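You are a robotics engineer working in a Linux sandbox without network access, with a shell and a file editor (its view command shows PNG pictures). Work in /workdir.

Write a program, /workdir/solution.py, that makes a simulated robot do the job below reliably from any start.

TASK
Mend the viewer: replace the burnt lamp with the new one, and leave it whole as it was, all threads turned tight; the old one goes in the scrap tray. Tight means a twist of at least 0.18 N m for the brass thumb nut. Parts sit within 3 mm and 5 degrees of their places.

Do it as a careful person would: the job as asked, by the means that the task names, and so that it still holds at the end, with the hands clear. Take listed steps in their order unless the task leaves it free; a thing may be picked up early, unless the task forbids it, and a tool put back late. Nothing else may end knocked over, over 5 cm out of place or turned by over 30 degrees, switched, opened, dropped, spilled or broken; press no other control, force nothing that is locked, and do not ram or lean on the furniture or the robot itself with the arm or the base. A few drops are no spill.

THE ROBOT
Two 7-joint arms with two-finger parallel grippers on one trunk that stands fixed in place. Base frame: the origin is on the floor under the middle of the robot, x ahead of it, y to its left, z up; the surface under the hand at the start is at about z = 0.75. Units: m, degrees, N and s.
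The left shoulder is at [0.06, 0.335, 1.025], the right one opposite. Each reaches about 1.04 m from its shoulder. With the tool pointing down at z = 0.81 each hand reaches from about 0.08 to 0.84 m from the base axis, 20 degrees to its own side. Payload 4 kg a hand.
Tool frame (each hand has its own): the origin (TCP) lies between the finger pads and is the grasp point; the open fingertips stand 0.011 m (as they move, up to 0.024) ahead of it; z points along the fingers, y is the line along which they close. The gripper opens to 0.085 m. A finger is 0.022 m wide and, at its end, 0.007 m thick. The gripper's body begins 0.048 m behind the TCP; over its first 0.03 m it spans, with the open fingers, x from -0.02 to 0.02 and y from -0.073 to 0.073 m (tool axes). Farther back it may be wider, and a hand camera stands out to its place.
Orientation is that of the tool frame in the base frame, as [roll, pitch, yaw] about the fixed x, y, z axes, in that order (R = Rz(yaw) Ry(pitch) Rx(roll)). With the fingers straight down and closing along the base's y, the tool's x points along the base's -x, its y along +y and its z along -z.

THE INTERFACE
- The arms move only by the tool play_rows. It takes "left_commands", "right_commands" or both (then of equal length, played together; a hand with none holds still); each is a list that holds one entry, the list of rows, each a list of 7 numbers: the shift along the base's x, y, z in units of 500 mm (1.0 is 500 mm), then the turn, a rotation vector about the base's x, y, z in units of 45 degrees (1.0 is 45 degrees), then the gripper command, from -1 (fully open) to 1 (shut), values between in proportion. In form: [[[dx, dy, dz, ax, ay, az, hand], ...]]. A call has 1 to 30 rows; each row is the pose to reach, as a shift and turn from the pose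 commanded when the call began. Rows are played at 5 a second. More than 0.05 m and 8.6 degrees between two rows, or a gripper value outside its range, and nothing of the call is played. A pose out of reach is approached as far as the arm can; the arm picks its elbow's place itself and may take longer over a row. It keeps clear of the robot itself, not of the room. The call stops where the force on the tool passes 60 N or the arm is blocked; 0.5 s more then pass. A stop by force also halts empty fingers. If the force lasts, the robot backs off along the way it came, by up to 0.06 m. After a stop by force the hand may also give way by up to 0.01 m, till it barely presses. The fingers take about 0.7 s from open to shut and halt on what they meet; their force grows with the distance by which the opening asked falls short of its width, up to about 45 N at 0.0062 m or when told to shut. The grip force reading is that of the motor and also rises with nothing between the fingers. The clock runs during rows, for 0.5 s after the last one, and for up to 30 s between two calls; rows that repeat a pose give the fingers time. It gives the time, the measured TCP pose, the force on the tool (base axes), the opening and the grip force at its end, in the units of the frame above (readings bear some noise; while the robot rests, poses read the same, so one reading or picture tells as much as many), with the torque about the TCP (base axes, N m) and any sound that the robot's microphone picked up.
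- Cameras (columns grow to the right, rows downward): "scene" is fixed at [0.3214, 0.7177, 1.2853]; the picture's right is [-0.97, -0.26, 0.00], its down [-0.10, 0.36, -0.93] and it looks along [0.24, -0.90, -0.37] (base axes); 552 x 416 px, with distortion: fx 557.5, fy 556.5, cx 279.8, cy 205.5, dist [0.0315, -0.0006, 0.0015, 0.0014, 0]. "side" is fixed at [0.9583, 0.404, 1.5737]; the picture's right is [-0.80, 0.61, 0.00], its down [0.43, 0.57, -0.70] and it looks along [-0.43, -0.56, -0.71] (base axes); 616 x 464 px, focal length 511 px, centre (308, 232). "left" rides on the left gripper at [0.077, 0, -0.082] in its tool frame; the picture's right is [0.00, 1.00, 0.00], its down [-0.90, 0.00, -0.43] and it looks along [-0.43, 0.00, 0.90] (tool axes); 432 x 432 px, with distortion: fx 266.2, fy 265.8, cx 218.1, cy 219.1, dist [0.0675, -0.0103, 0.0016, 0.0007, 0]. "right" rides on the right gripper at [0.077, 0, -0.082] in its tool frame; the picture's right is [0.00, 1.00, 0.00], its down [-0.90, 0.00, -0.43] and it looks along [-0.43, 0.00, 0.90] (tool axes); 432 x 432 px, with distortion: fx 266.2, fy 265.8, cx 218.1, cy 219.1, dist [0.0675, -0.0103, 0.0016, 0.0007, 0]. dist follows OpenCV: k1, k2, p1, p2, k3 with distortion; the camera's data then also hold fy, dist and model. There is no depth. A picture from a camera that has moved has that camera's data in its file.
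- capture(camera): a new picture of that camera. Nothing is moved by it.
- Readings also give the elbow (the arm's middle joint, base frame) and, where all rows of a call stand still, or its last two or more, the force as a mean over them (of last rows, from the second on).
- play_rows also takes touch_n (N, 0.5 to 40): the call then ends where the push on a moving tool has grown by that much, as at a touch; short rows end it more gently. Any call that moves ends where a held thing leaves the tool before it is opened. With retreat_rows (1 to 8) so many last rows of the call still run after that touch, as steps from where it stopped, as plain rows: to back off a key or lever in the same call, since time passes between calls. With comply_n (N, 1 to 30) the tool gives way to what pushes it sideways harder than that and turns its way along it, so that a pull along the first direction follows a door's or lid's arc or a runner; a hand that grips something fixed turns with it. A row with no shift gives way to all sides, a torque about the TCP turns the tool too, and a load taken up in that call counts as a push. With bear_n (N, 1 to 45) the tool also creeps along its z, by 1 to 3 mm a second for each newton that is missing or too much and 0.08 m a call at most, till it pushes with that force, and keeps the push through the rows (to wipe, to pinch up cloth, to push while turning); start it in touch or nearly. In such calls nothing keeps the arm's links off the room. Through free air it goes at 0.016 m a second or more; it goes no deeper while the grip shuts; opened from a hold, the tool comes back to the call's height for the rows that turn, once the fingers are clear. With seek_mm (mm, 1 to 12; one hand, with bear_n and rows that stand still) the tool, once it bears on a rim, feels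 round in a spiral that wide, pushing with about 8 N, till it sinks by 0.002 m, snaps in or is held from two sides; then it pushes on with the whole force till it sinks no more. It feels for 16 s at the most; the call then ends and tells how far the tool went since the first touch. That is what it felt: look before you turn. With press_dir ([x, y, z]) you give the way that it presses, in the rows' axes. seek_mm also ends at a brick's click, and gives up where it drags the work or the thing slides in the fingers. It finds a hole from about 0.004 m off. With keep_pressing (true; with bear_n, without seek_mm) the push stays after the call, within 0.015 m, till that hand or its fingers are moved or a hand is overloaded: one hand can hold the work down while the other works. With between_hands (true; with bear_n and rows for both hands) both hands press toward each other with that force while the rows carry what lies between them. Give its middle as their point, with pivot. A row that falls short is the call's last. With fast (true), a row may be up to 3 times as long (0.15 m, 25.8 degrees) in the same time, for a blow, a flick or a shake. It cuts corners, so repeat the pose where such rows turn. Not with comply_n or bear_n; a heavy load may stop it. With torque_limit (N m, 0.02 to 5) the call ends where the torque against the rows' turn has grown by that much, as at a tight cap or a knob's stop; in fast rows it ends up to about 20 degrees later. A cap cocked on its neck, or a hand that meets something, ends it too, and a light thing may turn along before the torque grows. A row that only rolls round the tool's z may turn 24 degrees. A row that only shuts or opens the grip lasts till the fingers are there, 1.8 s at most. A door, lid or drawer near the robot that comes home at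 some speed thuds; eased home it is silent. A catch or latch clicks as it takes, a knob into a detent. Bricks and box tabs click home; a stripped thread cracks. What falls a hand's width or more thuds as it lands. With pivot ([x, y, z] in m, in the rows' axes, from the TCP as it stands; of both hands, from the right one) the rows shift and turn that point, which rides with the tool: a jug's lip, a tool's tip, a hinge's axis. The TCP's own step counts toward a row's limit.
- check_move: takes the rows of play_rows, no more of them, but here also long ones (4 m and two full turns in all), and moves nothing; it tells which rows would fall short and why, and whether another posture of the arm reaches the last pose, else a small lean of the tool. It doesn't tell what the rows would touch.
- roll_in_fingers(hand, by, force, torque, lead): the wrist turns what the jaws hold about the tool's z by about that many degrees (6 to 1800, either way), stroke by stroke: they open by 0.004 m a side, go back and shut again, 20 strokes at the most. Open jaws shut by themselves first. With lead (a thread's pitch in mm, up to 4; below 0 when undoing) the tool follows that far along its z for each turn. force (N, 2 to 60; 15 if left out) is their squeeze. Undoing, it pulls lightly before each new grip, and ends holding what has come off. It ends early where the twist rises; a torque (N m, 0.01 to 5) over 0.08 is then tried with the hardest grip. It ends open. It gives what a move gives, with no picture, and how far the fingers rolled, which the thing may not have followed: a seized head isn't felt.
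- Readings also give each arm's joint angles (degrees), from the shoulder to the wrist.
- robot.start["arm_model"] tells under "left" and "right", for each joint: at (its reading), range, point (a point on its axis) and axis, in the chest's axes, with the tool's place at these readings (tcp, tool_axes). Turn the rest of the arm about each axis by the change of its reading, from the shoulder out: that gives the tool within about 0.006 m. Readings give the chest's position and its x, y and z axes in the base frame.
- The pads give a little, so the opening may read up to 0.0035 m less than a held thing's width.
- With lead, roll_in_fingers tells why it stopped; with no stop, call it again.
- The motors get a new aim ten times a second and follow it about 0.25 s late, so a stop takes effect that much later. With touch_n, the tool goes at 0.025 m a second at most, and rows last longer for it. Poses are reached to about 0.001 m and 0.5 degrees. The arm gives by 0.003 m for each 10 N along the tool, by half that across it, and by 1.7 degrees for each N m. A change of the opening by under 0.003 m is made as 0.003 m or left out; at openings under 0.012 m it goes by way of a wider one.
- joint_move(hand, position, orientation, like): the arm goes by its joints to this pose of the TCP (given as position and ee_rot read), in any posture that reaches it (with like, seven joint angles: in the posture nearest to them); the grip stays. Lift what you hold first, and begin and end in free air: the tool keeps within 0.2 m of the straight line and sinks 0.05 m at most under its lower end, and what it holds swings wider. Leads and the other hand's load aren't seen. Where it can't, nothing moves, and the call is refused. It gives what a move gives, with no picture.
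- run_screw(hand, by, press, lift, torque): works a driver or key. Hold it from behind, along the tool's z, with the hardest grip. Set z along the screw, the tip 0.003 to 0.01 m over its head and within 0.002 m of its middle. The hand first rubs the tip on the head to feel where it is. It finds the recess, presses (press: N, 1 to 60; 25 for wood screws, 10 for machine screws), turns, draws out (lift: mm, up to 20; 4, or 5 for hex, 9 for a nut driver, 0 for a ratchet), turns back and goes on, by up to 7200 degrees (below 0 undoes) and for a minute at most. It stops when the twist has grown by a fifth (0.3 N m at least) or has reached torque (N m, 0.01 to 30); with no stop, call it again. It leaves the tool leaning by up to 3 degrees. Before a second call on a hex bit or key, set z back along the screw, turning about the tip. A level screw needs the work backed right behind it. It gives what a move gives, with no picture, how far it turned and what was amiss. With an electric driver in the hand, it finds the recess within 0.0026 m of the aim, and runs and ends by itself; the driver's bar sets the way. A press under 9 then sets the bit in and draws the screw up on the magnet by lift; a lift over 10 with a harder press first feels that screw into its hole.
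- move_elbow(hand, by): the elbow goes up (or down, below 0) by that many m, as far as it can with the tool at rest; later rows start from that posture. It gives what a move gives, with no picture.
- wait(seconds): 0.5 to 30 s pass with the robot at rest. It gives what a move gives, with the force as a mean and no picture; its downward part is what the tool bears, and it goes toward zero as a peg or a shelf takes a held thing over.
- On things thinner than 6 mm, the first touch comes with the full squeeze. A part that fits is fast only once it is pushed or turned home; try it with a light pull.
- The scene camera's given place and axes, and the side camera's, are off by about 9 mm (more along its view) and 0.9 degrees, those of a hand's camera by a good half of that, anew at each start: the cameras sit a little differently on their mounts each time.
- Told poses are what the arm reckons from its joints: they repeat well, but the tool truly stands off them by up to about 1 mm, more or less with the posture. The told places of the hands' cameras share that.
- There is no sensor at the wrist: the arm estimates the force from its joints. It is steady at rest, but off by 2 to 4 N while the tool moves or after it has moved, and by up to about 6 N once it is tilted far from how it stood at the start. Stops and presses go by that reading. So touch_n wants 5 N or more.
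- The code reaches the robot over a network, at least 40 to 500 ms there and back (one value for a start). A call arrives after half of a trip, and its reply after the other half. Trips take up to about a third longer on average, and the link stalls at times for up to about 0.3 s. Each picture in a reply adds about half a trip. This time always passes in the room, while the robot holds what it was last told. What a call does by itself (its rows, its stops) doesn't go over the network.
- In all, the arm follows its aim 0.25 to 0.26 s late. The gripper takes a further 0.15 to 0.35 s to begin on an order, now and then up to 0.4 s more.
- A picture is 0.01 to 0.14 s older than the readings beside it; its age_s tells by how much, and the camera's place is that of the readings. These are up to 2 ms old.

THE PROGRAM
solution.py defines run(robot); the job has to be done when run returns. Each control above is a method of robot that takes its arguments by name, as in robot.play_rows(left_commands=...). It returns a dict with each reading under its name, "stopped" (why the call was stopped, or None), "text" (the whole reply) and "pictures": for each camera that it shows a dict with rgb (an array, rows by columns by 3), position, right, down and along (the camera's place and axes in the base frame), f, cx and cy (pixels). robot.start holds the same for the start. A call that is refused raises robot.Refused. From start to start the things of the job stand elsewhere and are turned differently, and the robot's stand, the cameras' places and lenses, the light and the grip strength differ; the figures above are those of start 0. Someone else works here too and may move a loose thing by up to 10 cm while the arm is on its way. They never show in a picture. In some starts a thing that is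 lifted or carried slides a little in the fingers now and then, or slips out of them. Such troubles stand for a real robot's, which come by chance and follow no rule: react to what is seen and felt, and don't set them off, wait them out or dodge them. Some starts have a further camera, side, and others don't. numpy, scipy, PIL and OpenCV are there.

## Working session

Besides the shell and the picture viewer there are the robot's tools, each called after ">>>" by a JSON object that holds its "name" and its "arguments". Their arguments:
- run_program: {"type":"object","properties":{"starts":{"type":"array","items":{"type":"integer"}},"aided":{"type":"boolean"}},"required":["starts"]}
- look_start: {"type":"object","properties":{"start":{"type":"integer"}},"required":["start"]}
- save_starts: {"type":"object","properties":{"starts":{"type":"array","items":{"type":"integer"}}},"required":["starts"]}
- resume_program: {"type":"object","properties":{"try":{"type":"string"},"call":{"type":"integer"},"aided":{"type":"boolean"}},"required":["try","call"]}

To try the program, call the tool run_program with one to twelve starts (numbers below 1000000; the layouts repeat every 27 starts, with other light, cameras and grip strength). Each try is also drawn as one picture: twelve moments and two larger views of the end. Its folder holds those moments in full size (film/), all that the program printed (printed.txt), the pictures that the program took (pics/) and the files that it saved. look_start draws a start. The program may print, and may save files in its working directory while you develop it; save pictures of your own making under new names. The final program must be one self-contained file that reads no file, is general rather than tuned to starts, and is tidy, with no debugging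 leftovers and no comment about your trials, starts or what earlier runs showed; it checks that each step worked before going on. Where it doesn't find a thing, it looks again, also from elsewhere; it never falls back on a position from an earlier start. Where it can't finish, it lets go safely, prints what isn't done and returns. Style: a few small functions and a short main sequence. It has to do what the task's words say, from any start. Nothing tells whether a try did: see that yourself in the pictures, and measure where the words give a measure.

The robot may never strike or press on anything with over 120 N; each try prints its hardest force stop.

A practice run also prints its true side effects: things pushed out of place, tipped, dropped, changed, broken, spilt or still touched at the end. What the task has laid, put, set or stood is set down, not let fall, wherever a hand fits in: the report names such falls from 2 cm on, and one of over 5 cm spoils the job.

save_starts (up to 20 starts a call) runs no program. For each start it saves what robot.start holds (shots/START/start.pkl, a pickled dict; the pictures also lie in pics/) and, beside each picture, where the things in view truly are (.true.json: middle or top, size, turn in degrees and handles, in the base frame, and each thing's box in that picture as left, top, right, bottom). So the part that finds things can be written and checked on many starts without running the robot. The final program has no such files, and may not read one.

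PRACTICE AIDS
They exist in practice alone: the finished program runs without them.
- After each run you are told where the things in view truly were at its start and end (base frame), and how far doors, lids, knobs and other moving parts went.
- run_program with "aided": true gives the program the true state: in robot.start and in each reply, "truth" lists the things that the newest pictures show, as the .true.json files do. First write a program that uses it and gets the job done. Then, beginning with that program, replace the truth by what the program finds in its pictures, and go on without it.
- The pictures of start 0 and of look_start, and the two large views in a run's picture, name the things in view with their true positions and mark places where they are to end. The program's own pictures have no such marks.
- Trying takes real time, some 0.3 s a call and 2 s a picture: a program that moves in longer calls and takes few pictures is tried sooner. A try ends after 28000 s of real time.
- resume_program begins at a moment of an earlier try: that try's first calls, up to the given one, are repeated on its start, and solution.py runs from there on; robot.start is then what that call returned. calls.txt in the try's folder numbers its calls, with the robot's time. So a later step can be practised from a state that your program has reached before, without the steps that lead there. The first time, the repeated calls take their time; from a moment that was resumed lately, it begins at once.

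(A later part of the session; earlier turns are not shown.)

```bash
cd /workdir && ls && wc -l src/*.py && cat build.py && cat drop.py && cat src/a_base.py
```

```text
ana.py
build.py
c1.py
drop.py
ed.py
exp1.py
exp9.py
lg.sh
lib0.py
lib1.py
lib2.py
mont.py
off.py
pics
reach.py
runs
sh.py
shots
solution.py
src
start0
t1.py
t10.py
t11.py
t12.py
t13.py
t14.py
t15.py
t16.py
t17.py
t18.py
t19.py
t2.py
t20.py
t3.py
t4.py
t5.py
t6.py
t7.py
t8.py
t9.py
tools_load.py
v
x_survey.py
  260 src/a_base.py
  179 src/b_vision.py
  152 src/c_arm.py
  171 src/d_bench.py
  208 src/e_plan.py
  436 src/f_job.py
   40 src/z_dev.py
 1446 total
import glob,sys,re
src=''.join(open(f).read() for f in sorted(glob.glob('/workdir/src/[a-y]_*.py')))
if 'final' in sys.argv:
    src=''.join(l for l in src.splitlines(True) if not l.rstrip().endswith('#D'))
else:
    for a in sys.argv[1:]: src+=open(a).read()
    src+=open('/workdir/src/z_dev.py').read()
compile(src,'s','exec'); open('/workdir/solution.py','w').write(src); print(len(src.splitlines()),'lines')

# ---- development: injected drops
DROP={'rng':None,'seen':set(),'left':None,'held':None}
def inject(robot,name,kw):
    j=DEV.get('job')
    if name!='play_rows' or 'left_commands' not in kw or not j: return None
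    if DROP['rng'] is None: DROP['rng']=np.random.default_rng(int(robot.start['pictures']['left']['rgb'].astype(int).sum())%100000)
    rng=DROP['rng']; part=j.held
    if part is None or part.seated: DROP['held']=None; return None
    if DROP['held'] is not part:
        DROP['held']=part; key=(id(part),j.bench.has_arrived(j.bench.burnt_lamp,TRAY))
        DROP['left']=int(rng.integers(3,20)) if key not in DROP['seen'] and rng.random()<CHANCE else None; DROP['seen'].add(key)
    rows=kw['left_commands'][0]
    if DROP['left'] is None or len(kw)>1: return None
    if len(rows)<=DROP['left']: DROP['left']-=len(rows); return None
    n=DROP['left']; DROP['left']=None
    g=1-2*min(OPEN,j.arm.gap+0.006)/OPEN
    rows=rows[:max(0,n-2)]+[r[:6]+[g] for r in rows[max(0,n-2):n+2]]
    r=robot.play_rows(left_commands=[rows+[rows[-1]]]); r=dict(robot.play_rows(left_commands=[[[0,0,0,0,0,0,1]]]))
    note('INJECT',part.name,r['left_position'],r['left_finger_gap']); r['stopped']='injected'
    return r
CHANCE=0.4
"""Mend the viewer: take it apart, swap the lamp, build it up again and tighten the nuts.

The left arm does the work. Its hand camera finds the parts by fitting their known shapes to the
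pictures, and a height map of the bench decides how the hand may stand and travel.
"""
from collections import namedtuple
from functools import cache, cached_property
from itertools import product

import cv2
import numpy as np
from scipy import ndimage
from scipy.optimize import least_squares
from scipy.spatial.transform import Rotation as Rot

TABLE = 0.75
UP = np.array([0.0, 0.0, 1.0])
SHOULDER = np.array([0.06, 0.335, 1.025])
WRIST = np.array([0.0, 0.0, -0.3095])      # in the tool frame
PAD = np.array([0.0, 0.0, 0.012])          # where the pads bear, in the tool frame
RIGHT_HAND = np.array([0.24, -0.3, 1.2])   # where the other hand waits
UPPER_ARM, FOREARM = 0.421, 0.314
REACH, BEND = 0.724, 107                   # from the shoulder to the wrist, and of the wrist, at the most
OPEN = 0.085
POST_X, POST_TOP, RING_TOP = 0.07, 0.141, 0.028    # in the viewer's frame
NUT_DOWN, NUT_UP, PITCH = 0.132, 0.139, 0.00125    # a nut's height when tight and at the thread's end
TRAY_FLOOR = 0.003
ASIDE, TRAY, SEAT, TIGHT = 'aside', 'into the tray', 'into its place', 'tight'


class Failed(Exception):
    """A step did not work, but may be tried again."""


class Hopeless(Exception):
    """The job can't be finished."""


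# ---------------------------------------------------------------- geometry

def frame(position=(0, 0, 0), rot=Rot.identity()):
    pose = np.eye(4)
    pose[:3, :3], pose[:3, 3] = rot.as_matrix(), position
    return pose


def twist(six):
    return frame(six[:3], Rot.from_rotvec(six[3:]))


def carry(pose, points):
    return np.asarray(points) @ pose[:3, :3].T + pose[:3, 3]


def spin(yaw):
    return Rot.from_euler('z', yaw, degrees=True)


def at(point, z):
    return np.array([point[0], point[1], z])


def heading(vector):
    return np.degrees(np.arctan2(vector[1], vector[0]))


def apart(a, b):
    return np.linalg.norm(np.asarray(a)[..., :2] - np.asarray(b)[:2], axis=-1)


def squared(rot):
    """The nearest turn that leaves one of a thing's own axes upright."""
    up = rot.inv().apply(UP)
    axis = np.sign(up) * (abs(up) == abs(up).max())
    return Rot.from_rotvec(np.cross(rot.apply(axis), UP)) * rot


def around(angles):
    return np.column_stack([np.cos(angles), np.sin(angles), 0 * angles])


class Solid:
    """An upright box (half sizes a, b) or cylinder (radius a) in a thing's own frame."""

    def __init__(self, colour, low, high, a, b=None, x=0.0, y=0.0, holes=(), wall=None):
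        self.colour, self.wall = colour, wall or colour
        self.low, self.high, self.a, self.b, self.holes = low, high, a, b, holes
        self.middle = np.array([x, y, 0.0])
        if b:
            self.corners = np.array([[a, b, 0], [-a, b, 0], [-a, -b, 0], [a, -b, 0]])
        else:
            self.corners = a * around(np.arange(20) * np.pi / 10)
        self.sides = np.roll(self.corners, -1, axis=0) - self.corners
        normals = np.cross(self.sides, UP) / np.linalg.norm(self.sides, axis=1)[:, None]
        self.normals = np.vstack([normals, UP, -UP])
        self.offsets = np.r_[np.sum(normals * (self.corners + self.middle), axis=1), high, -low]

    def hides(self, points, eye):
        """Which points the solid hides from the eye."""
        outside = points @ self.normals.T - self.offsets + 0.0003
        rate = (eye - points) @ self.normals.T
        crossing = -outside / np.where(abs(rate) < 1e-12, 1e-12, rate)
        enter = np.max(np.where(rate < 0, crossing, 0), axis=1)
        return enter < np.min(np.where(rate < 0, 1, crossing), axis=1)

    def rim(self, count):
        """Points round the outline, with its direction there."""
        if self.b:
            shares = (np.arange(count) + 0.5) / count
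            points = self.corners[:, None] + shares[:, None] * self.sides[:, None]
            return points.reshape(-1, 3) + self.middle, np.repeat(self.sides, count, axis=0)
        ring = around(np.arange(3 * count) * 2 * np.pi / (3 * count))
        return self.a * ring + self.middle, np.cross(UP, ring)

    def edges(self, eye):
        """Points and directions of the edges and outlines that the eye may see."""
        points, along = self.rim(10)
        long = np.linalg.norm(along, axis=1) > 0.01
        lines = [(points[long] + z * UP, along[long]) for z in (self.low, self.high)]
        ring = around(np.arange(24) * np.pi / 12)
        for x, radius, z in self.holes:
            lines.append((radius * ring + self.middle + (x, 0, z), np.cross(UP, ring)))
        feet = self.corners
        if not self.b:
            grazing = np.arccos(min(1, self.a / apart(eye, self.middle)))
            feet = self.a * around(np.radians(heading(eye - self.middle)) + np.array([-grazing, grazing]))
        for z in np.arange(self.low + 0.002, self.high, max(0.004, (self.high - self.low) / 10)):
            lines.append((feet + self.middle + z * UP, feet * 0 + UP))
        return [np.vstack(part) for part in zip(*lines)]

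    def faces(self, lying):
        """Points on the faces, with the colour that each should show. Metal ends mirror the mat when they lie."""
        outline = self.rim(5)[0]
        inner = np.vstack([self.middle + share * (outline - self.middle) for share in (0.65, 0.85)])
        for x, radius, _ in self.holes:
            inner = inner[np.linalg.norm(inner - self.middle - (x, 0, 0), axis=1) > radius + 0.001]
        levels = np.linspace(self.low, self.high, 4)[1:3]
        return [(None if lying and self.wall != self.colour else self.colour, np.vstack([inner + self.low * UP, inner + self.high * UP])),
                (self.wall, np.vstack([outline + z * UP for z in levels]))]


def bored(radius, *levels, xs=(0.0,)):
    return [(x, radius, z) for x in xs for z in levels]


# colour and size: the patch that a thing makes in a picture. tips: how far over it may lie.
# waist, width and room: where a part is gripped, how wide it is there, and how far under that the fingers may go.
Kind = namedtuple('Kind', 'solids colour size tips waist width room', defaults=(0, 0, 0))
ENDS = (-POST_X, POST_X)
PATTERNED_END = {'new lamp': 1, 'diffuser': -1}    # the diodes are on top, the opening is underneath
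KINDS = {
    'base': Kind([Solid('teal', 0, 0.022, 0.095, 0.045),
                  Solid('black', 0.022, RING_TOP, 0.022, holes=bored(0.016, RING_TOP)),
                  *(Solid(None, 0.022, POST_TOP, 0.004, x=x) for x in ENDS)], 'teal', 0.08, [0]),
    'tray': Kind([Solid('blue', 0, TRAY_FLOOR, 0.046, 0.036),
                  *(Solid(None, 0.037, 0.038, 0.056, 0.0002, y=y) for y in (-0.0575, 0.0575)),
                  *(Solid(None, 0.037, 0.038, 0.0002, 0.046, x=x) for x in (-0.0675, 0.0675))], 'blue', 0.05, [0]),
    'new lamp': Kind([Solid('pale', 0, 0.026, 0.015, wall='other')], 'other', 0.014, [0, 90], 0.015, 0.03, 0.006),
    'burnt lamp': Kind([Solid('other', 0, 0.026, 0.015)], 'other', 0.014, [0, 90], 0.015, 0.03, 0.006),
    'diffuser': Kind([Solid('pale', 0, 0.036, 0.027, holes=bored(0.023, 0))],
                     'pale', 0.024, [0, 90], 0.021, 0.054, 0.009),
    'plate': Kind([Solid('pale', 0, 0.012, 0.085, 0.025, holes=bored(0.016, 0, 0.012) + bored(0.005, 0, 0.012, xs=ENDS))],
                  'pale', 0.045, [0], 0.007, 0.05, 0.004),
    'sleeve': Kind([Solid('black', 0, 0.05, 0.01, holes=bored(0.005, 0, 0.05))],
                   'black', 0.014, [0, 90], 0.032, 0.02, 0.01),
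    'bridge': Kind([Solid('teal', 0, 0.012, 0.085, 0.018, holes=bored(0.005, 0, 0.012, xs=ENDS)),
                    Solid('black', 0.012, 0.028, 0.014), Solid('black', 0.028, 0.062, 0.017, 0.017)],
                   'black', 0.02, [0, 90], 0.046, 0.034, 0.012),
    'nut': Kind([Solid(None, 0, 0.005, 0.009, holes=bored(0.004, 0)),
                 Solid('brass', 0.005, 0.015, 0.015, holes=bored(0.004, 0.015), wall='other')],
                'brass', 0.013, [0, 90, 180], 0.01, 0.03, 0.007),
}


def fingertip(gap):
    """How far the fingertips stand ahead of the TCP."""
    return np.sqrt(0.057 ** 2 - (gap / 2 - 0.005) ** 2) - 0.033


def fingers(gap):
    tip, wide = fingertip(gap), 0.05 + 0.27 * gap
    solids = [Solid(None, -0.08, -0.048, 0.02, 0.04)]
    for side in (-1, 1):
        for low, high, a, inner, outer in ((tip - 0.04, tip, 0.011, gap / 2, gap / 2 + 0.008),
                                           (-0.05, tip - 0.026, 0.014, gap / 2 + 0.002, gap / 2 + 0.024),
                                           (-0.08, -0.03, 0.02, gap / 2 + 0.004, wide)):
            solids.append(Solid(None, low, high, a, (outer - inner) / 2, y=side * (outer + inner) / 2))
    return solids


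HOUSING = [Solid(None, -0.12, -0.076, 0.02, 0.025, x=0.082), Solid(None, -0.12, -0.076, 0.015, 0.022, x=-0.042),
           Solid(None, -0.3, -0.08, 0.045), Solid(None, -0.12, -0.09, 0.02, 0.025, x=0.045)]


def hull(solids):
    """Points on the solids, close enough together to test them against the height map."""
    points = []
    for solid in solids:
        outline = solid.rim(2 + int(max(solid.a, solid.b or 0) / 0.005))[0]
        outline = np.vstack([outline, solid.corners + solid.middle, (outline + solid.middle) / 2])
        points += [outline + z * UP for z in np.linspace(solid.low, solid.high, 2 + int((solid.high - solid.low) / 0.03))]
    return np.vstack(points)


class Thing:
    """Something on the bench. A part also knows its seat in the viewer's frame."""

    def __init__(self, name, seat=None, solids=None, pose=None):
        self.name, self.kind, self.pose = name, KINDS.get(name), pose
        self.solids = solids or self.kind.solids
        self.round, self.length = not self.solids[0].b, self.solids[-1].high
        self.seat = None if seat is None else frame(seat)
        self.seated, self.tight, self.lost, self.tumbled = seat is not None, False, False, False

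    @cached_property
    def hull(self):
        return hull(self.solids)

    @property
    def place(self):
        return self.pose[:3, 3]

    @property
    def rot(self):
        return Rot.from_matrix(self.pose[:3, :3])

    def waist(self, pose=None):
        return carry(self.pose if pose is None else pose, self.kind.waist * UP)

    def body(self, pose=None):
        return carry(self.pose if pose is None else pose, self.hull)

    def shift(self, pose):
        """How far any of its points lies from where it would in this pose."""
        return np.linalg.norm(self.body() - self.body(pose), axis=1).max()

    def mouth(self):
        """How far above its seat the part first meets its post or ring."""
        return (RING_TOP if self.round and not self.seat[0, 3] else POST_TOP) - self.seat[2, 3]

    def tilt(self):
        return np.degrees(np.arccos(np.clip(self.pose[2, 2], -1, 1)))

    def lying(self):
        return 45 < self.tilt() < 135

    def resting(self, place, rot, support=TABLE):
        """Its pose when it lies on a level support, turned like this, with its waist over the place."""
        return frame(at(place - rot.apply(self.kind.waist * UP), support - rot.apply(self.hull)[:, 2].min()), rot)

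    def turns(self):
        """The ways in which it may lie on a level support."""
        return [Rot.from_euler('xz', [tip, yaw], degrees=True) for tip in self.kind.tips
                for yaw in (range(0, 360, 15) if tip == 90 else [0] if self.round else range(0, 180, 10))]

    def hides(self, points, eye):
        back = np.linalg.inv(self.pose)
        points, eye = carry(back, points), carry(back, eye)
        return np.any([solid.hides(points, eye) for solid in self.solids], axis=0)
```

```bash
cd /workdir && cat src/b_vision.py
```

```text
# ---------------------------------------------------------------- seeing

def colour_masks(rgb):
    smooth = cv2.GaussianBlur(rgb.astype(np.float32) / 255, (0, 0), 1.0)
    hue, sat, val = cv2.split(cv2.cvtColor(smooth, cv2.COLOR_RGB2HSV))
    green = (abs(hue - 163) < 17) & (sat > 0.3)
    mat_hue, mat_val = np.median(np.append(hue[green], 163)), np.median(np.append(val[green], 0.4))
    mat = (abs(hue - mat_hue) < 13) & (sat > 0.25)
    teal, blue = (abs(hue - mat_hue - 27) < 14) & (sat > 0.35), (abs(hue - 228) < 18) & (sat > 0.45)
    return {'mat': mat, 'teal': teal, 'blue': blue, 'other': ~(mat | teal | blue),
            'brass': (abs(hue - 45) < 17) & (sat > 0.45) & (val > 0.7 * mat_val),
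            'pale': ((sat < 0.25) | (abs(hue - 50) < 20) & (val > 1.8 * mat_val)) & (val > mat_val),
            'black': (sat < 0.35) & (val < 1.1 * mat_val)}


def sample(image, pixels):
    grid = np.moveaxis(pixels, -1, 0)[::-1]
    return ndimage.map_coordinates(image, grid, order=1, output=np.float32)


class Picture:
    """A picture from the hand camera. The mount's error is shared by all pictures."""

    def __init__(self, shot, tool_pose, gap, mount):
        axes = np.column_stack([shot['right'], shot['down'], shot['along']])
        self.told, self.mount = frame(shot['position'], Rot.from_matrix(axes)), mount
        self.focal, self.centre = np.array([shot['f'], shot['fy']]), np.array([shot['cx'], shot['cy']])
        self.dist, self.size = np.array(shot['dist'], float), np.array(shot['rgb'].shape[1::-1])
        self.hand = Thing('hand', solids=fingers(gap), pose=tool_pose)
        self.masks = {name: mask.astype(np.uint8) for name, mask in colour_masks(shot['rgb']).items()}
        self.tones = cv2.split(cv2.GaussianBlur(np.sqrt(shot['rgb'].astype(np.float32) / 255), (0, 0), 0.8))

    @property
    def camera(self):
        return self.told @ self.mount

    def project(self, points, camera=None):
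        local = carry(np.linalg.inv(self.camera if camera is None else camera), points)
        x, y = np.moveaxis(np.clip(local[..., :2] / np.maximum(local[..., 2:], 1e-3), -1.2, 1.2), -1, 0)
        k1, k2, p1, p2 = self.dist[:4]
        r2 = x * x + y * y
        gain = 1 + r2 * (k1 + r2 * k2) + 2 * (p1 * y + p2 * x)
        return np.stack([x * gain + p2 * r2, y * gain + p1 * r2], axis=-1) * self.focal + self.centre

    def shows(self, points, things):
        pixels = self.project(points)
        seen = np.all((pixels > 3) & (pixels < self.size - 4), axis=1)
        for thing in [self.hand, *things]:
            seen &= ~thing.hides(points, self.camera[:3, 3])
        return seen

    def edges(self, group, others):
        """The group's visible edge points and the directions across them in the picture."""
        points, along = [], []
        for thing in group:
            for solid in thing.solids:
                spots, ways = solid.edges(carry(np.linalg.inv(thing.pose), self.camera[:3, 3]))
                points.append(carry(thing.pose, spots))
                along.append(ways @ thing.pose[:3, :3].T)
        points, along = np.vstack(points), np.vstack(along)
        seen = self.shows(points, group + others)
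        step = self.project(points[seen] + 1e-4 * along[seen]) - self.project(points[seen])
        return points[seen], step[:, ::-1] * (1, -1) / (np.linalg.norm(step, axis=1)[:, None] + 1e-12)

    def faces(self, group, others):
        """The group's visible face points, by colour."""
        found = {}
        for thing in group:
            for colour, spots in (face for solid in thing.solids for face in solid.faces(thing.lying()) if face[0]):
                found.setdefault(colour, []).append(carry(thing.pose, spots))
        found = {colour: np.vstack(spots) for colour, spots in found.items()}
        return {colour: spots[self.shows(spots, group + others)] for colour, spots in found.items()}

    def contrast(self, pixels, across):
        """How sharply the colour changes across these pixels."""
        return np.sqrt(sum((sample(tone, pixels + across) - sample(tone, pixels - across)) ** 2
                           for tone in self.tones))

    def nearest_edges(self, pixels, across, span):
        """The edge pixel that best matches each pixel, and how clear it is (0 to 1)."""
        steps = np.arange(-span - 1, span + 1.1, 0.5)
        profile = self.contrast(pixels[:, None] + steps[:, None] * across[:, None], across[:, None] * 0.75)
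        before, middle, after = profile[:, :-2], profile[:, 1:-1], profile[:, 2:]
        clear = np.where((middle >= before) & (middle > after), middle ** 2 / (middle ** 2 + 0.03 ** 2), 0)
        best = np.arange(len(pixels)), np.argmax(clear * np.exp(-0.5 * (steps[1:-1] / span) ** 2), axis=1)
        bend = np.minimum(before[best] - 2 * middle[best] + after[best], -1e-9)
        shift = steps[1:-1][best[1]] + np.clip(0.25 * (before[best] - after[best]) / bend, -0.5, 0.5)
        return pixels + shift[:, None] * across, clear[best]


def refine(pictures, group, others, slack, axes=None, spans=(5, 3, 2), mount_slack=0):
    """Move the group (and the camera's mount) till its edges match the pictures.

    slack gives the likely error of the shift and the turn, in the given axes or the base's.
    """
    axes = frame(group[0].place) if axes is None else axes
    back, slack = np.linalg.inv(axes), np.r_[slack, np.zeros(6) + mount_slack]
    free = np.flatnonzero(slack)
    starts, mounted = [thing.pose for thing in group], pictures[0].mount.copy()
    motion, guess = np.eye(4), np.zeros(len(free))

    def moved(values):
        full = np.zeros(12)
        full[free] = values * slack[free]
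        return axes @ twist(full[:6]) @ back, mounted @ twist(full[6:])

    def misfit(values):
        body, mount = moved(values)
        return np.concatenate([0.5 * values] + [
            clear * np.sum((picture.project(carry(body, points), picture.told @ mount) - found) * across, axis=1)
            for picture, points, across, found, clear in matches])

    for span in spans:
        matches = []
        for picture in pictures:
            points, across = picture.edges(group, others)
            matches.append((picture, carry(np.linalg.inv(motion), points), across,
                            *picture.nearest_edges(picture.project(points), across, span)))
        guess = least_squares(misfit, guess, loss='cauchy', f_scale=0.3 * span, max_nfev=12).x
        motion, pictures[0].mount[:] = moved(guess)
        for thing, start in zip(group, starts):
            thing.pose = motion @ start
    return agreement(pictures, group, others)


def agreement(pictures, group, others):
    """The share of the group's edges that the pictures show, times the share of its colours."""
    edges, colours = [], []
    for picture in pictures:
        points, across = picture.edges(group, others)
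        pixels = picture.project(points)
        found, clear = picture.nearest_edges(pixels, across, 1.5)
        edges.append(clear * np.exp(-0.5 * np.sum((found - pixels) ** 2, axis=1) / 1.5 ** 2))
        colours += [sample(picture.masks[colour], picture.project(spots))
                    for colour, spots in picture.faces(group, others).items()]
    edges, colours = np.concatenate(edges), np.concatenate(colours)
    return edges.sum() / (len(edges) + 3) * colours.sum() / (len(colours) + 1)


def sweep(pictures, group, others, radius, step):
    """Slide the group on the level to where its edges and colours match best."""
    steps = np.arange(-radius, radius + 1e-6, step)
    shifts = np.array(list(product(steps, steps, [0])))[:, None]
    edges, colours = [], []
    for picture in pictures:
        points, across = picture.edges(group, others)
        few = slice(None, None, 1 + len(points) // 80)
        change = picture.contrast(picture.project(points[few] + shifts), across[few] * 2)
        edges.append(change / (change + 0.08))
        colours += [sample(picture.masks[colour], picture.project(spots[::1 + len(spots) // 40] + shifts))
                    for colour, spots in picture.faces(group, others).items()]
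    edges, colours = np.hstack(edges), np.hstack(colours)
    scores = edges.sum(axis=1) / (edges.shape[1] + 3) * colours.sum(axis=1) / (colours.shape[1] + 1)
    for thing in group:
        thing.pose = frame(shifts[np.argmax(scores), 0]) @ thing.pose
    return scores.max()


def stands_out(pictures, thing):
    """The share of the thing's surroundings in the pictures that is of another colour than itself."""
    same = [np.zeros(1)]
    for picture in pictures:
        outline = cv2.convexHull(picture.project(thing.body()).astype(np.int32))
        patch = picture.masks[thing.kind.colour]
        inner = cv2.dilate(cv2.fillConvexPoly(0 * patch, outline, 1), np.ones((7, 7)))
        same.append(patch[cv2.dilate(inner, np.ones((11, 11))) > inner])
    return 1 - np.concatenate(same).mean()


def pattern(pictures, thing, end):
    """By how much the top (1) or bottom (-1) of a round thing is more patterned than a plain face; 0 if unseen."""
    disc = np.vstack([share * thing.solids[0].a * around(np.arange(16) * np.pi / 8) for share in (0.1, 0.35, 0.55, 0.72)])
    points, spreads = carry(thing.pose, disc + (end > 0) * thing.length * UP), []
    for picture in pictures:
        sight = picture.camera[:3, 3] - points[0]
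        if end * thing.pose[:3, 2] @ sight > 0.4 * np.linalg.norm(sight):
            spreads.append(max(np.ptp(np.percentile(sample(tone, picture.project(points)), (10, 90))) for tone in picture.tones))
    return np.median(spreads) - 0.05 if spreads else 0.0
```

```bash
cd /workdir && cat src/c_arm.py src/d_bench.py
```

```text
# ---------------------------------------------------------------- moving

def tool_turn(yaw, lean):
    """Fingers down; a positive lean takes the wrist away from the camera's side."""
    return Rot.from_euler('yz', [180 + lean, yaw], degrees=True)


def wound(yaw, point):
    """The same yaw within the wrist's one turn, whose middle has the camera on the far side."""
    bearing = heading(point - SHOULDER)
    return bearing + (yaw - bearing) % 360


def off_middle(yaw, point):
    return abs(yaw - heading(point - SHOULDER) - 180)


def overreach(wrist, along):
    """About the tilt (rad) that the tool lacks, if the wrist is too far away or, with the elbow up, bent too far."""
    reach = wrist - SHOULDER
    length = np.linalg.norm(reach)
    droop = np.arccos(np.clip((length ** 2 + FOREARM ** 2 - UPPER_ARM ** 2) / (2 * length * FOREARM), -1, 1))
    return max((length - REACH) / 0.36, (np.arccos(reach @ along / length) - droop - np.radians(BEND)) / 3)


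def tool_pose(point, yaw, lean, tip):
    """The tool's pose that puts tip at the point, and its tilt toward the shoulder for lack of reach."""
    axis = np.cross(point - SHOULDER, UP)
    axis, turn, tilt = axis / np.linalg.norm(axis), tool_turn(yaw, lean), 0.0
    for _ in range(8):
        rot = Rot.from_rotvec(axis * tilt) * turn
        short = overreach(point + rot.apply(WRIST - tip), rot.apply(UP))
        if short < 3e-5:
            break
        tilt += short
    return frame(point - rot.apply(tip), rot), np.degrees(tilt)


def crowds_right_hand(pose):
    return apart(carry(pose, WRIST), RIGHT_HAND) < 0.16


def turn_between(a, b):
    return Rot.from_matrix(b[:3, :3] @ a[:3, :3].T).as_rotvec(degrees=True)


class Arm:
    """The left arm, steered by a point of the tool (tip), a yaw, a lean and an opening."""

    def __init__(self, robot):
        self.robot, self.tip, self.lean, self.opening = robot, PAD, 0.0, OPEN
        self.least_gap, self.target, self.snags, self.cramped = 0.0, np.eye(4), [], False
        self.read(robot.start)
        self.follow()

    def read(self, reply):
        self.pose = frame(reply['left_position'], Rot.from_euler('xyz', reply['left_ee_rot'], degrees=True))
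        joints = np.array(reply['left_joint angles'])
        self.gap, self.wrist = reply['left_finger_gap'], joints[6]
        self.cramped |= joints[5] < 0 or abs(joints[[0, 2]]).max() > 120 or 'out of reach' in reply.get('text', '')

    def follow(self):
        """Take the measured pose as the commanded one, as the robot does after a stop."""
        self.aim, self.point = self.pose, carry(self.pose, self.tip)
        about = heading(self.point - SHOULDER) - self.wrist
        self.yaw = about + (heading(self.pose[:3, 1]) - 90 - about) % 360

    def state(self):
        return {'point': self.point, 'yaw': self.yaw, 'lean': self.lean, 'opening': self.opening}

    def steer_by(self, tip):
        self.tip, self.point = tip, carry(self.aim, tip)

    def leg(self, start, step=0.035, turn=8.0, **goal):
        """Evenly spaced states from start to the goal, none farther apart than a row allows."""
        end = {**start, **goal}
        count = 1 + int(max(np.linalg.norm(end['point'] - start['point']) / step, abs(end['yaw'] - start['yaw']) / turn) - 1e-6)
        while True:
            states = [{key: start[key] + (end[key] - start[key]) * k / count for key in start} for k in range(count + 1)]
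            poses = [tool_pose(state['point'], state['yaw'], state['lean'], self.tip)[0] for state in states]
            if all(np.linalg.norm(turn_between(a, b)) < turn + 0.05 and np.linalg.norm((b - a)[:3, 3]) < 0.045
                   for a, b in zip(poses, poses[1:])):
                return [({**state, 'opening': end['opening']}, pose) for state, pose in zip(states[1:], poses[1:])]
            count += 1 + count // 10

    def play(self, legs, **options):
        """Play the legs one after the other. False if the robot stopped short."""
        state, path = self.state(), []
        if not np.allclose(self.aim, tool_pose(self.point, self.yaw, self.lean, self.tip)[0], atol=0.004):
            legs = [{}, *legs]
        for leg in legs:
            path += self.leg(state, **leg)
            state, self.target = path[-1]
        for first in range(0, len(path), 30):
            part, rows, turned = path[first:first + 30], [], np.zeros(3)
            for state, pose in part:
                short = turn_between(self.aim, pose)
                long = short * (1 - 360 / (np.linalg.norm(short) + 1e-9))
                turned = min(short, long, key=lambda way: np.linalg.norm(way - turned))
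                grip = np.clip(1 - 2 * state['opening'] / OPEN, -1, 1)
                rows.append(np.r_[(pose - self.aim)[:3, 3] / 0.5, turned / 45, grip].tolist())
            reply = self.robot.play_rows(left_commands=[rows], **options)
            self.read(reply)
            self.aim = pose
            self.point, self.yaw, self.lean, self.opening = state.values()
            note_move(self, reply, legs, options)  #D
            short = bool(reply['stopped']) or 'out of reach' in reply['text']
            if short:
                self.lean = min(part, key=lambda row: np.linalg.norm(row[1] - self.pose))[0]['lean']
                self.follow()
            if self.gap < self.least_gap:
                raise Failed('the part slipped out of the fingers')
            if short:
                return False
        return True

    def move(self, *legs):
        if not self.play(legs):
            raise Failed('the arm was stopped')

    def go(self, **goal):
        self.move(goal)

    def lower(self, point, step=0.005, touch=10, within=0.002):
        """Go down to the point, stopping at a touch. True if it got there, or nearly."""
        return self.play([{'point': point, 'step': step}], touch_n=touch) or self.height() < point[2] + within

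    def go_home(self):
        """Rise and take the start's posture again: a twisted arm can't turn the hand as planned."""
        start = self.robot.start
        self.play([{'point': self.point + 0.05 * UP}, {'point': at(self.point, 1.1), 'lean': 0.0}])
        self.read(self.robot.joint_move(hand='left', position=start['left_position'], orientation=start['left_ee_rot'],
                                        like=start['left_joint angles']))
        self.lean, self.cramped = 0.0, False
        self.follow()
        note('home', self.point, self.yaw)  #D

    def height(self):
        return carry(self.pose, self.tip)[2]


def park_right_arm(robot):
    """Draw the right arm back, with its elbow up so that it doesn't swing out to the side."""
    try:
        reading = robot.move_elbow(hand='right', by=0.1)
    except robot.Refused:
        reading = robot.start
    note('elbow', robot.start['right_elbow'], reading['right_elbow'], reading['text'][-200:] if reading is not robot.start else 'refused')  #D
    shift = (RIGHT_HAND - reading['right_position']) / 0.5
    shares = np.linspace(0, 1, 7 + int(np.linalg.norm(shift) / 0.08))[1:]
    robot.play_rows(right_commands=[[np.r_[shift * share, 0, 0, -0.9 * share, -1].tolist() for share in shares]])


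# ---------------------------------------------------------------- the bench

CELL, CORNER, CELLS = 0.0025, np.array([0.0, -0.65]), (480, 520)
GRID = np.stack([*(CORNER[:, None, None] + CELL * np.indices(CELLS)), np.full(CELLS, TABLE)], axis=-1)
LEVEL = (0.004, 0.004, 0, 0, 0, 0.04)
LOOSE = (0.004, 0.004, 0.002, 0.08, 0.08, 0.08)
SURE, GOOD = 0.3, 0.48    # how well a thing must fit where it is expected, and where it is sought


def cells(points):
    index = np.clip((points[..., :2] - CORNER) / CELL + 0.5, 0, np.subtract(CELLS, 1)).astype(int)
    return index[..., 0], index[..., 1]


def grown(heights, margin):
    width = 2 * int(round(margin / CELL)) + 1
    return cv2.dilate(heights, cv2.getStructuringElement(cv2.MORPH_ELLIPSE, (width, width)))


def tops(things):
    """How high the things reach in each cell; 0 where there is none."""
    heights = np.zeros(CELLS, np.float32)
    for thing in things:
        for solid in thing.solids:
            corners = carry(thing.pose, np.vstack([solid.corners + solid.middle + z * UP for z in (solid.low, solid.high)]))
            outline = cv2.convexHull(np.column_stack(cells(corners)[::-1]).astype(np.int32))
            heights = np.maximum(heights, cv2.fillConvexPoly(0 * heights, outline, float(corners[:, 2].max())))
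    return heights


def headroom(points, heights):
    return np.min(points[:, 2] - heights[cells(points)])


class Bench:
    """What is known of the things on the table and of the free mat between them."""

    def __init__(self):
        self.base, self.tray, self.new_lamp = Thing('base'), Thing('tray'), Thing('new lamp', (0, 0, 0.022))
        self.burnt_lamp, self.diffuser = Thing('burnt lamp', (0, 0, 0.022)), Thing('diffuser', (0, 0, 0.022))
        self.plate, self.bridge = Thing('plate', (0, 0, 0.058)), Thing('bridge', (0, 0, 0.12))
        self.sleeves = [Thing('sleeve', (x, 0, 0.07)) for x in ENDS]
        self.nuts = [Thing('nut', (x, 0, NUT_DOWN)) for x in ENDS]
        self.parts = [self.new_lamp, self.burnt_lamp, self.diffuser, self.plate, *self.sleeves, self.bridge, *self.nuts]
        self.new_lamp.seated = False
        self.mount, self.free = np.eye(4), np.zeros(CELLS, bool)

    def things(self, *without):
        return [thing for thing in (self.base, self.tray, *self.parts) if thing.pose is not None and thing not in without]

    def scene(self, thing):
        """What moves together with the thing, and the rest."""
        viewer = [self.base] + [part for part in self.parts if part.seated]
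        group = viewer if thing in viewer else [thing]
        return group, [other for other in self.things(*group) if not other.lost]

    def put(self, thing, pose):
        thing.pose = pose
        for part in self.parts:
            if part.seated:
                part.pose = self.base.pose @ part.seat

    def seat_of(self, part):
        return self.base.pose @ part.seat

    def has_arrived(self, part, goal):
        if goal == TIGHT:
            return part.seated and part.tight
        if goal == SEAT:
            return part.seated and (part.name != 'nut' or part.seat[2, 3] < NUT_DOWN + 0.0025)
        if goal == TRAY:
            return np.all(abs(carry(np.linalg.inv(self.tray.pose), part.waist())) < (0.045, 0.035, 0.03))
        clear = not part.seated and headroom(part.body(), grown(self.heights(part), 0.015)) > -0.004
        return clear and part.tilt() < 6 and part.place[2] < TABLE + 0.005

    def note_free(self, pictures):
        """Mark as free what these pictures show of the mat, and the ground under known things."""
        for picture in pictures:
            mat = cv2.morphologyEx(picture.masks['mat'], cv2.MORPH_OPEN, np.ones((9, 9)))
            self.free |= sample(mat, picture.project(GRID)) > 0.9
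        regions = ndimage.label(self.free | (grown(tops(self.things()), 0.02) > 0))[0]
        self.free = regions == 1 + np.argmax(np.bincount(regions.ravel())[1:])

    def heights(self, *without):
        """The height map. Whatever is not free counts as a slope that rises from its outline."""
        inside = cv2.distanceTransform(np.uint8(~self.free), cv2.DIST_L2, 3) * CELL
        return np.maximum(TABLE + np.minimum(1.7 * inside, 0.2), tops(self.things(*without)))

    def calibrate(self, close, far):
        """Find the error of the camera's mount from pictures of the viewer that were taken all round."""
        (viewer, _), pose, seen = self.scene(self.base), self.base.pose, []
        for picture in close:
            self.put(self.base, pose)
            sweep([picture], viewer, [], 0.022, 0.002)
            refine([picture], viewer, [], (0.004, 0.004, 0.008, 0, 0, 0.03))
            seen.append(self.base.place - pose[:3, 3])
        effects = np.vstack([np.hstack([np.eye(3)[:, :2], -picture.camera[:3, :3]]) for picture in close])
        shifts = np.linalg.lstsq(effects, np.concatenate(seen), rcond=None)[0]
        self.mount[:] = self.mount @ frame(shifts[2:])
        self.put(self.base, frame(at(shifts, 0)) @ pose)
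        return refine(close + far, viewer, [], LEVEL, spans=(5, 3, 2, 2), mount_slack=[0.005] * 3 + [0.008] * 3)

    def patches(self, pictures, thing):
        """Places where the pictures show a patch of the thing's colour and size that is no known part."""
        group, others = self.scene(thing)
        grid = GRID[::2, ::2].copy()
        grid[..., 2] = np.maximum(TABLE, cv2.medianBlur(tops(others)[::2, ::2].copy(), 5)) + thing.kind.size
        points, size, strength = grid.reshape(-1, 3), thing.kind.size / (2 * CELL), 0
        for picture in pictures:
            patch = sample(picture.masks[thing.kind.colour], picture.project(points))
            patch[patch > 0] *= picture.shows(points[patch > 0], [other for other in others if other is not self.tray])
            patch = patch.reshape(grid.shape[:2])
            strength = np.maximum(strength, ndimage.gaussian_filter(patch, 0.6 * size) - ndimage.gaussian_filter(patch, 1.6 * size))
        loose = [other for other in others if other.seat is not None and (not other.seated or other.name == thing.name)]
        strength *= (grown(tops(loose), 0.005)[::2, ::2] == 0) & (abs(grid[..., 0] - 0.54) < 0.34) & (abs(grid[..., 1]) < 0.5)
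        strength *= (apart(grid, RIGHT_HAND) > 0.17) & (grid[..., 1] + 0.55 > 2 * (0.4 - grid[..., 0]))
        peaks = (strength == ndimage.maximum_filter(strength, 1 + int(3 * size))) & (strength > 0.08)
        return grid[peaks][np.argsort(-strength[peaks])[:6]] - thing.kind.size * UP

    def best_pose(self, pictures, thing, poses, radius, slack=LEVEL):
        """How well the thing fits near the best of these poses, and where."""
        (group, others), tried, fitted = self.scene(thing), [], []
        for pose in poses:
            self.put(thing, pose)
            tried.append((sweep(pictures, group, others, radius, 0.001 + 0.06 * radius), thing.pose))
        for _, pose in sorted(tried, key=lambda pair: -pair[0])[:4]:
            self.put(thing, pose)
            fit = refine(pictures, group, others, slack, frame(thing.waist()), spans=(6, 4, 2))
            fitted.append((fit * stands_out(pictures, thing), thing.pose))
        return max(fitted, key=lambda pair: pair[0])

    def guesses(self, pictures, thing, places):
        """For each place the level pose in which the thing fits best there, the likeliest first."""
        found, heights = [], grown(tops(self.scene(thing)[1]), thing.solids[0].a)
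        for place in places:
            supports = {TABLE} if thing.seat is None else {TABLE, round(place[2], 3), round(max(TABLE, float(heights[cells(place)])), 3)}
            poses = [thing.resting(place, rot, support) for support in supports for rot in thing.turns()]
            found.append(self.best_pose(pictures, thing, poses, 0.004 + thing.kind.size))
        return sorted(found, key=lambda pair: -pair[0])

    def try_leaning(self, pictures, part, level_fit):
        """Take a part as leaning on something if it fits clearly better so. Gives the fit."""
        level = best = level_fit + 0.1, part.pose
        for angle in (0.4, 0.2) if level_fit < 0.7 else ():
            low, rots = part.body()[:, 2].min(), [Rot.from_rotvec(angle * axis) * part.rot for axis in around(np.arange(8) * np.pi / 4)]
            poses = [part.resting(part.waist(), rot, support) for rot in [part.rot, *rots] for support in {TABLE, round(low, 3)}]
            best = max(best, self.best_pose(pictures, part, poses, 0.012, LOOSE), key=lambda pair: pair[0])
            part.pose = best[1]
        return level_fit if best is level else best[0]

    def right_way_up(self, pictures, part):
        """Turn a part's pose end for end if its patterned end is not where the pose has it."""
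        end = PATTERNED_END.get(part.name)
        if end and pattern(pictures, part, end) < pattern(pictures, part, -end):
            part.pose = part.pose @ frame(part.length * UP, Rot.from_euler('x', np.pi))

    def try_seat(self, pictures, part, rival):
        """Take a part as seated if it fits there about as well as anywhere else. Gives that fit, or 0."""
        pose, fits = part.pose, []
        for z in np.arange(NUT_DOWN, NUT_UP + 1e-6, 0.001) if part.name == 'nut' else [part.seat[2, 3]]:
            part.pose = self.base.pose @ frame(at(part.seat[:3, 3], z))
            fits.append((refine(pictures, *self.scene(part), (0.0005, 0.0005, 0, 0, 0, 0), spans=(2,)), z))
        fit, z = max(fits)
        part.pose = pose
        if fit < max(SURE, 0.9 * rival):
            return 0
        part.seat[2, 3], part.seated = z + 1e-6, True
        self.put(self.base, self.base.pose)
        return fit
```

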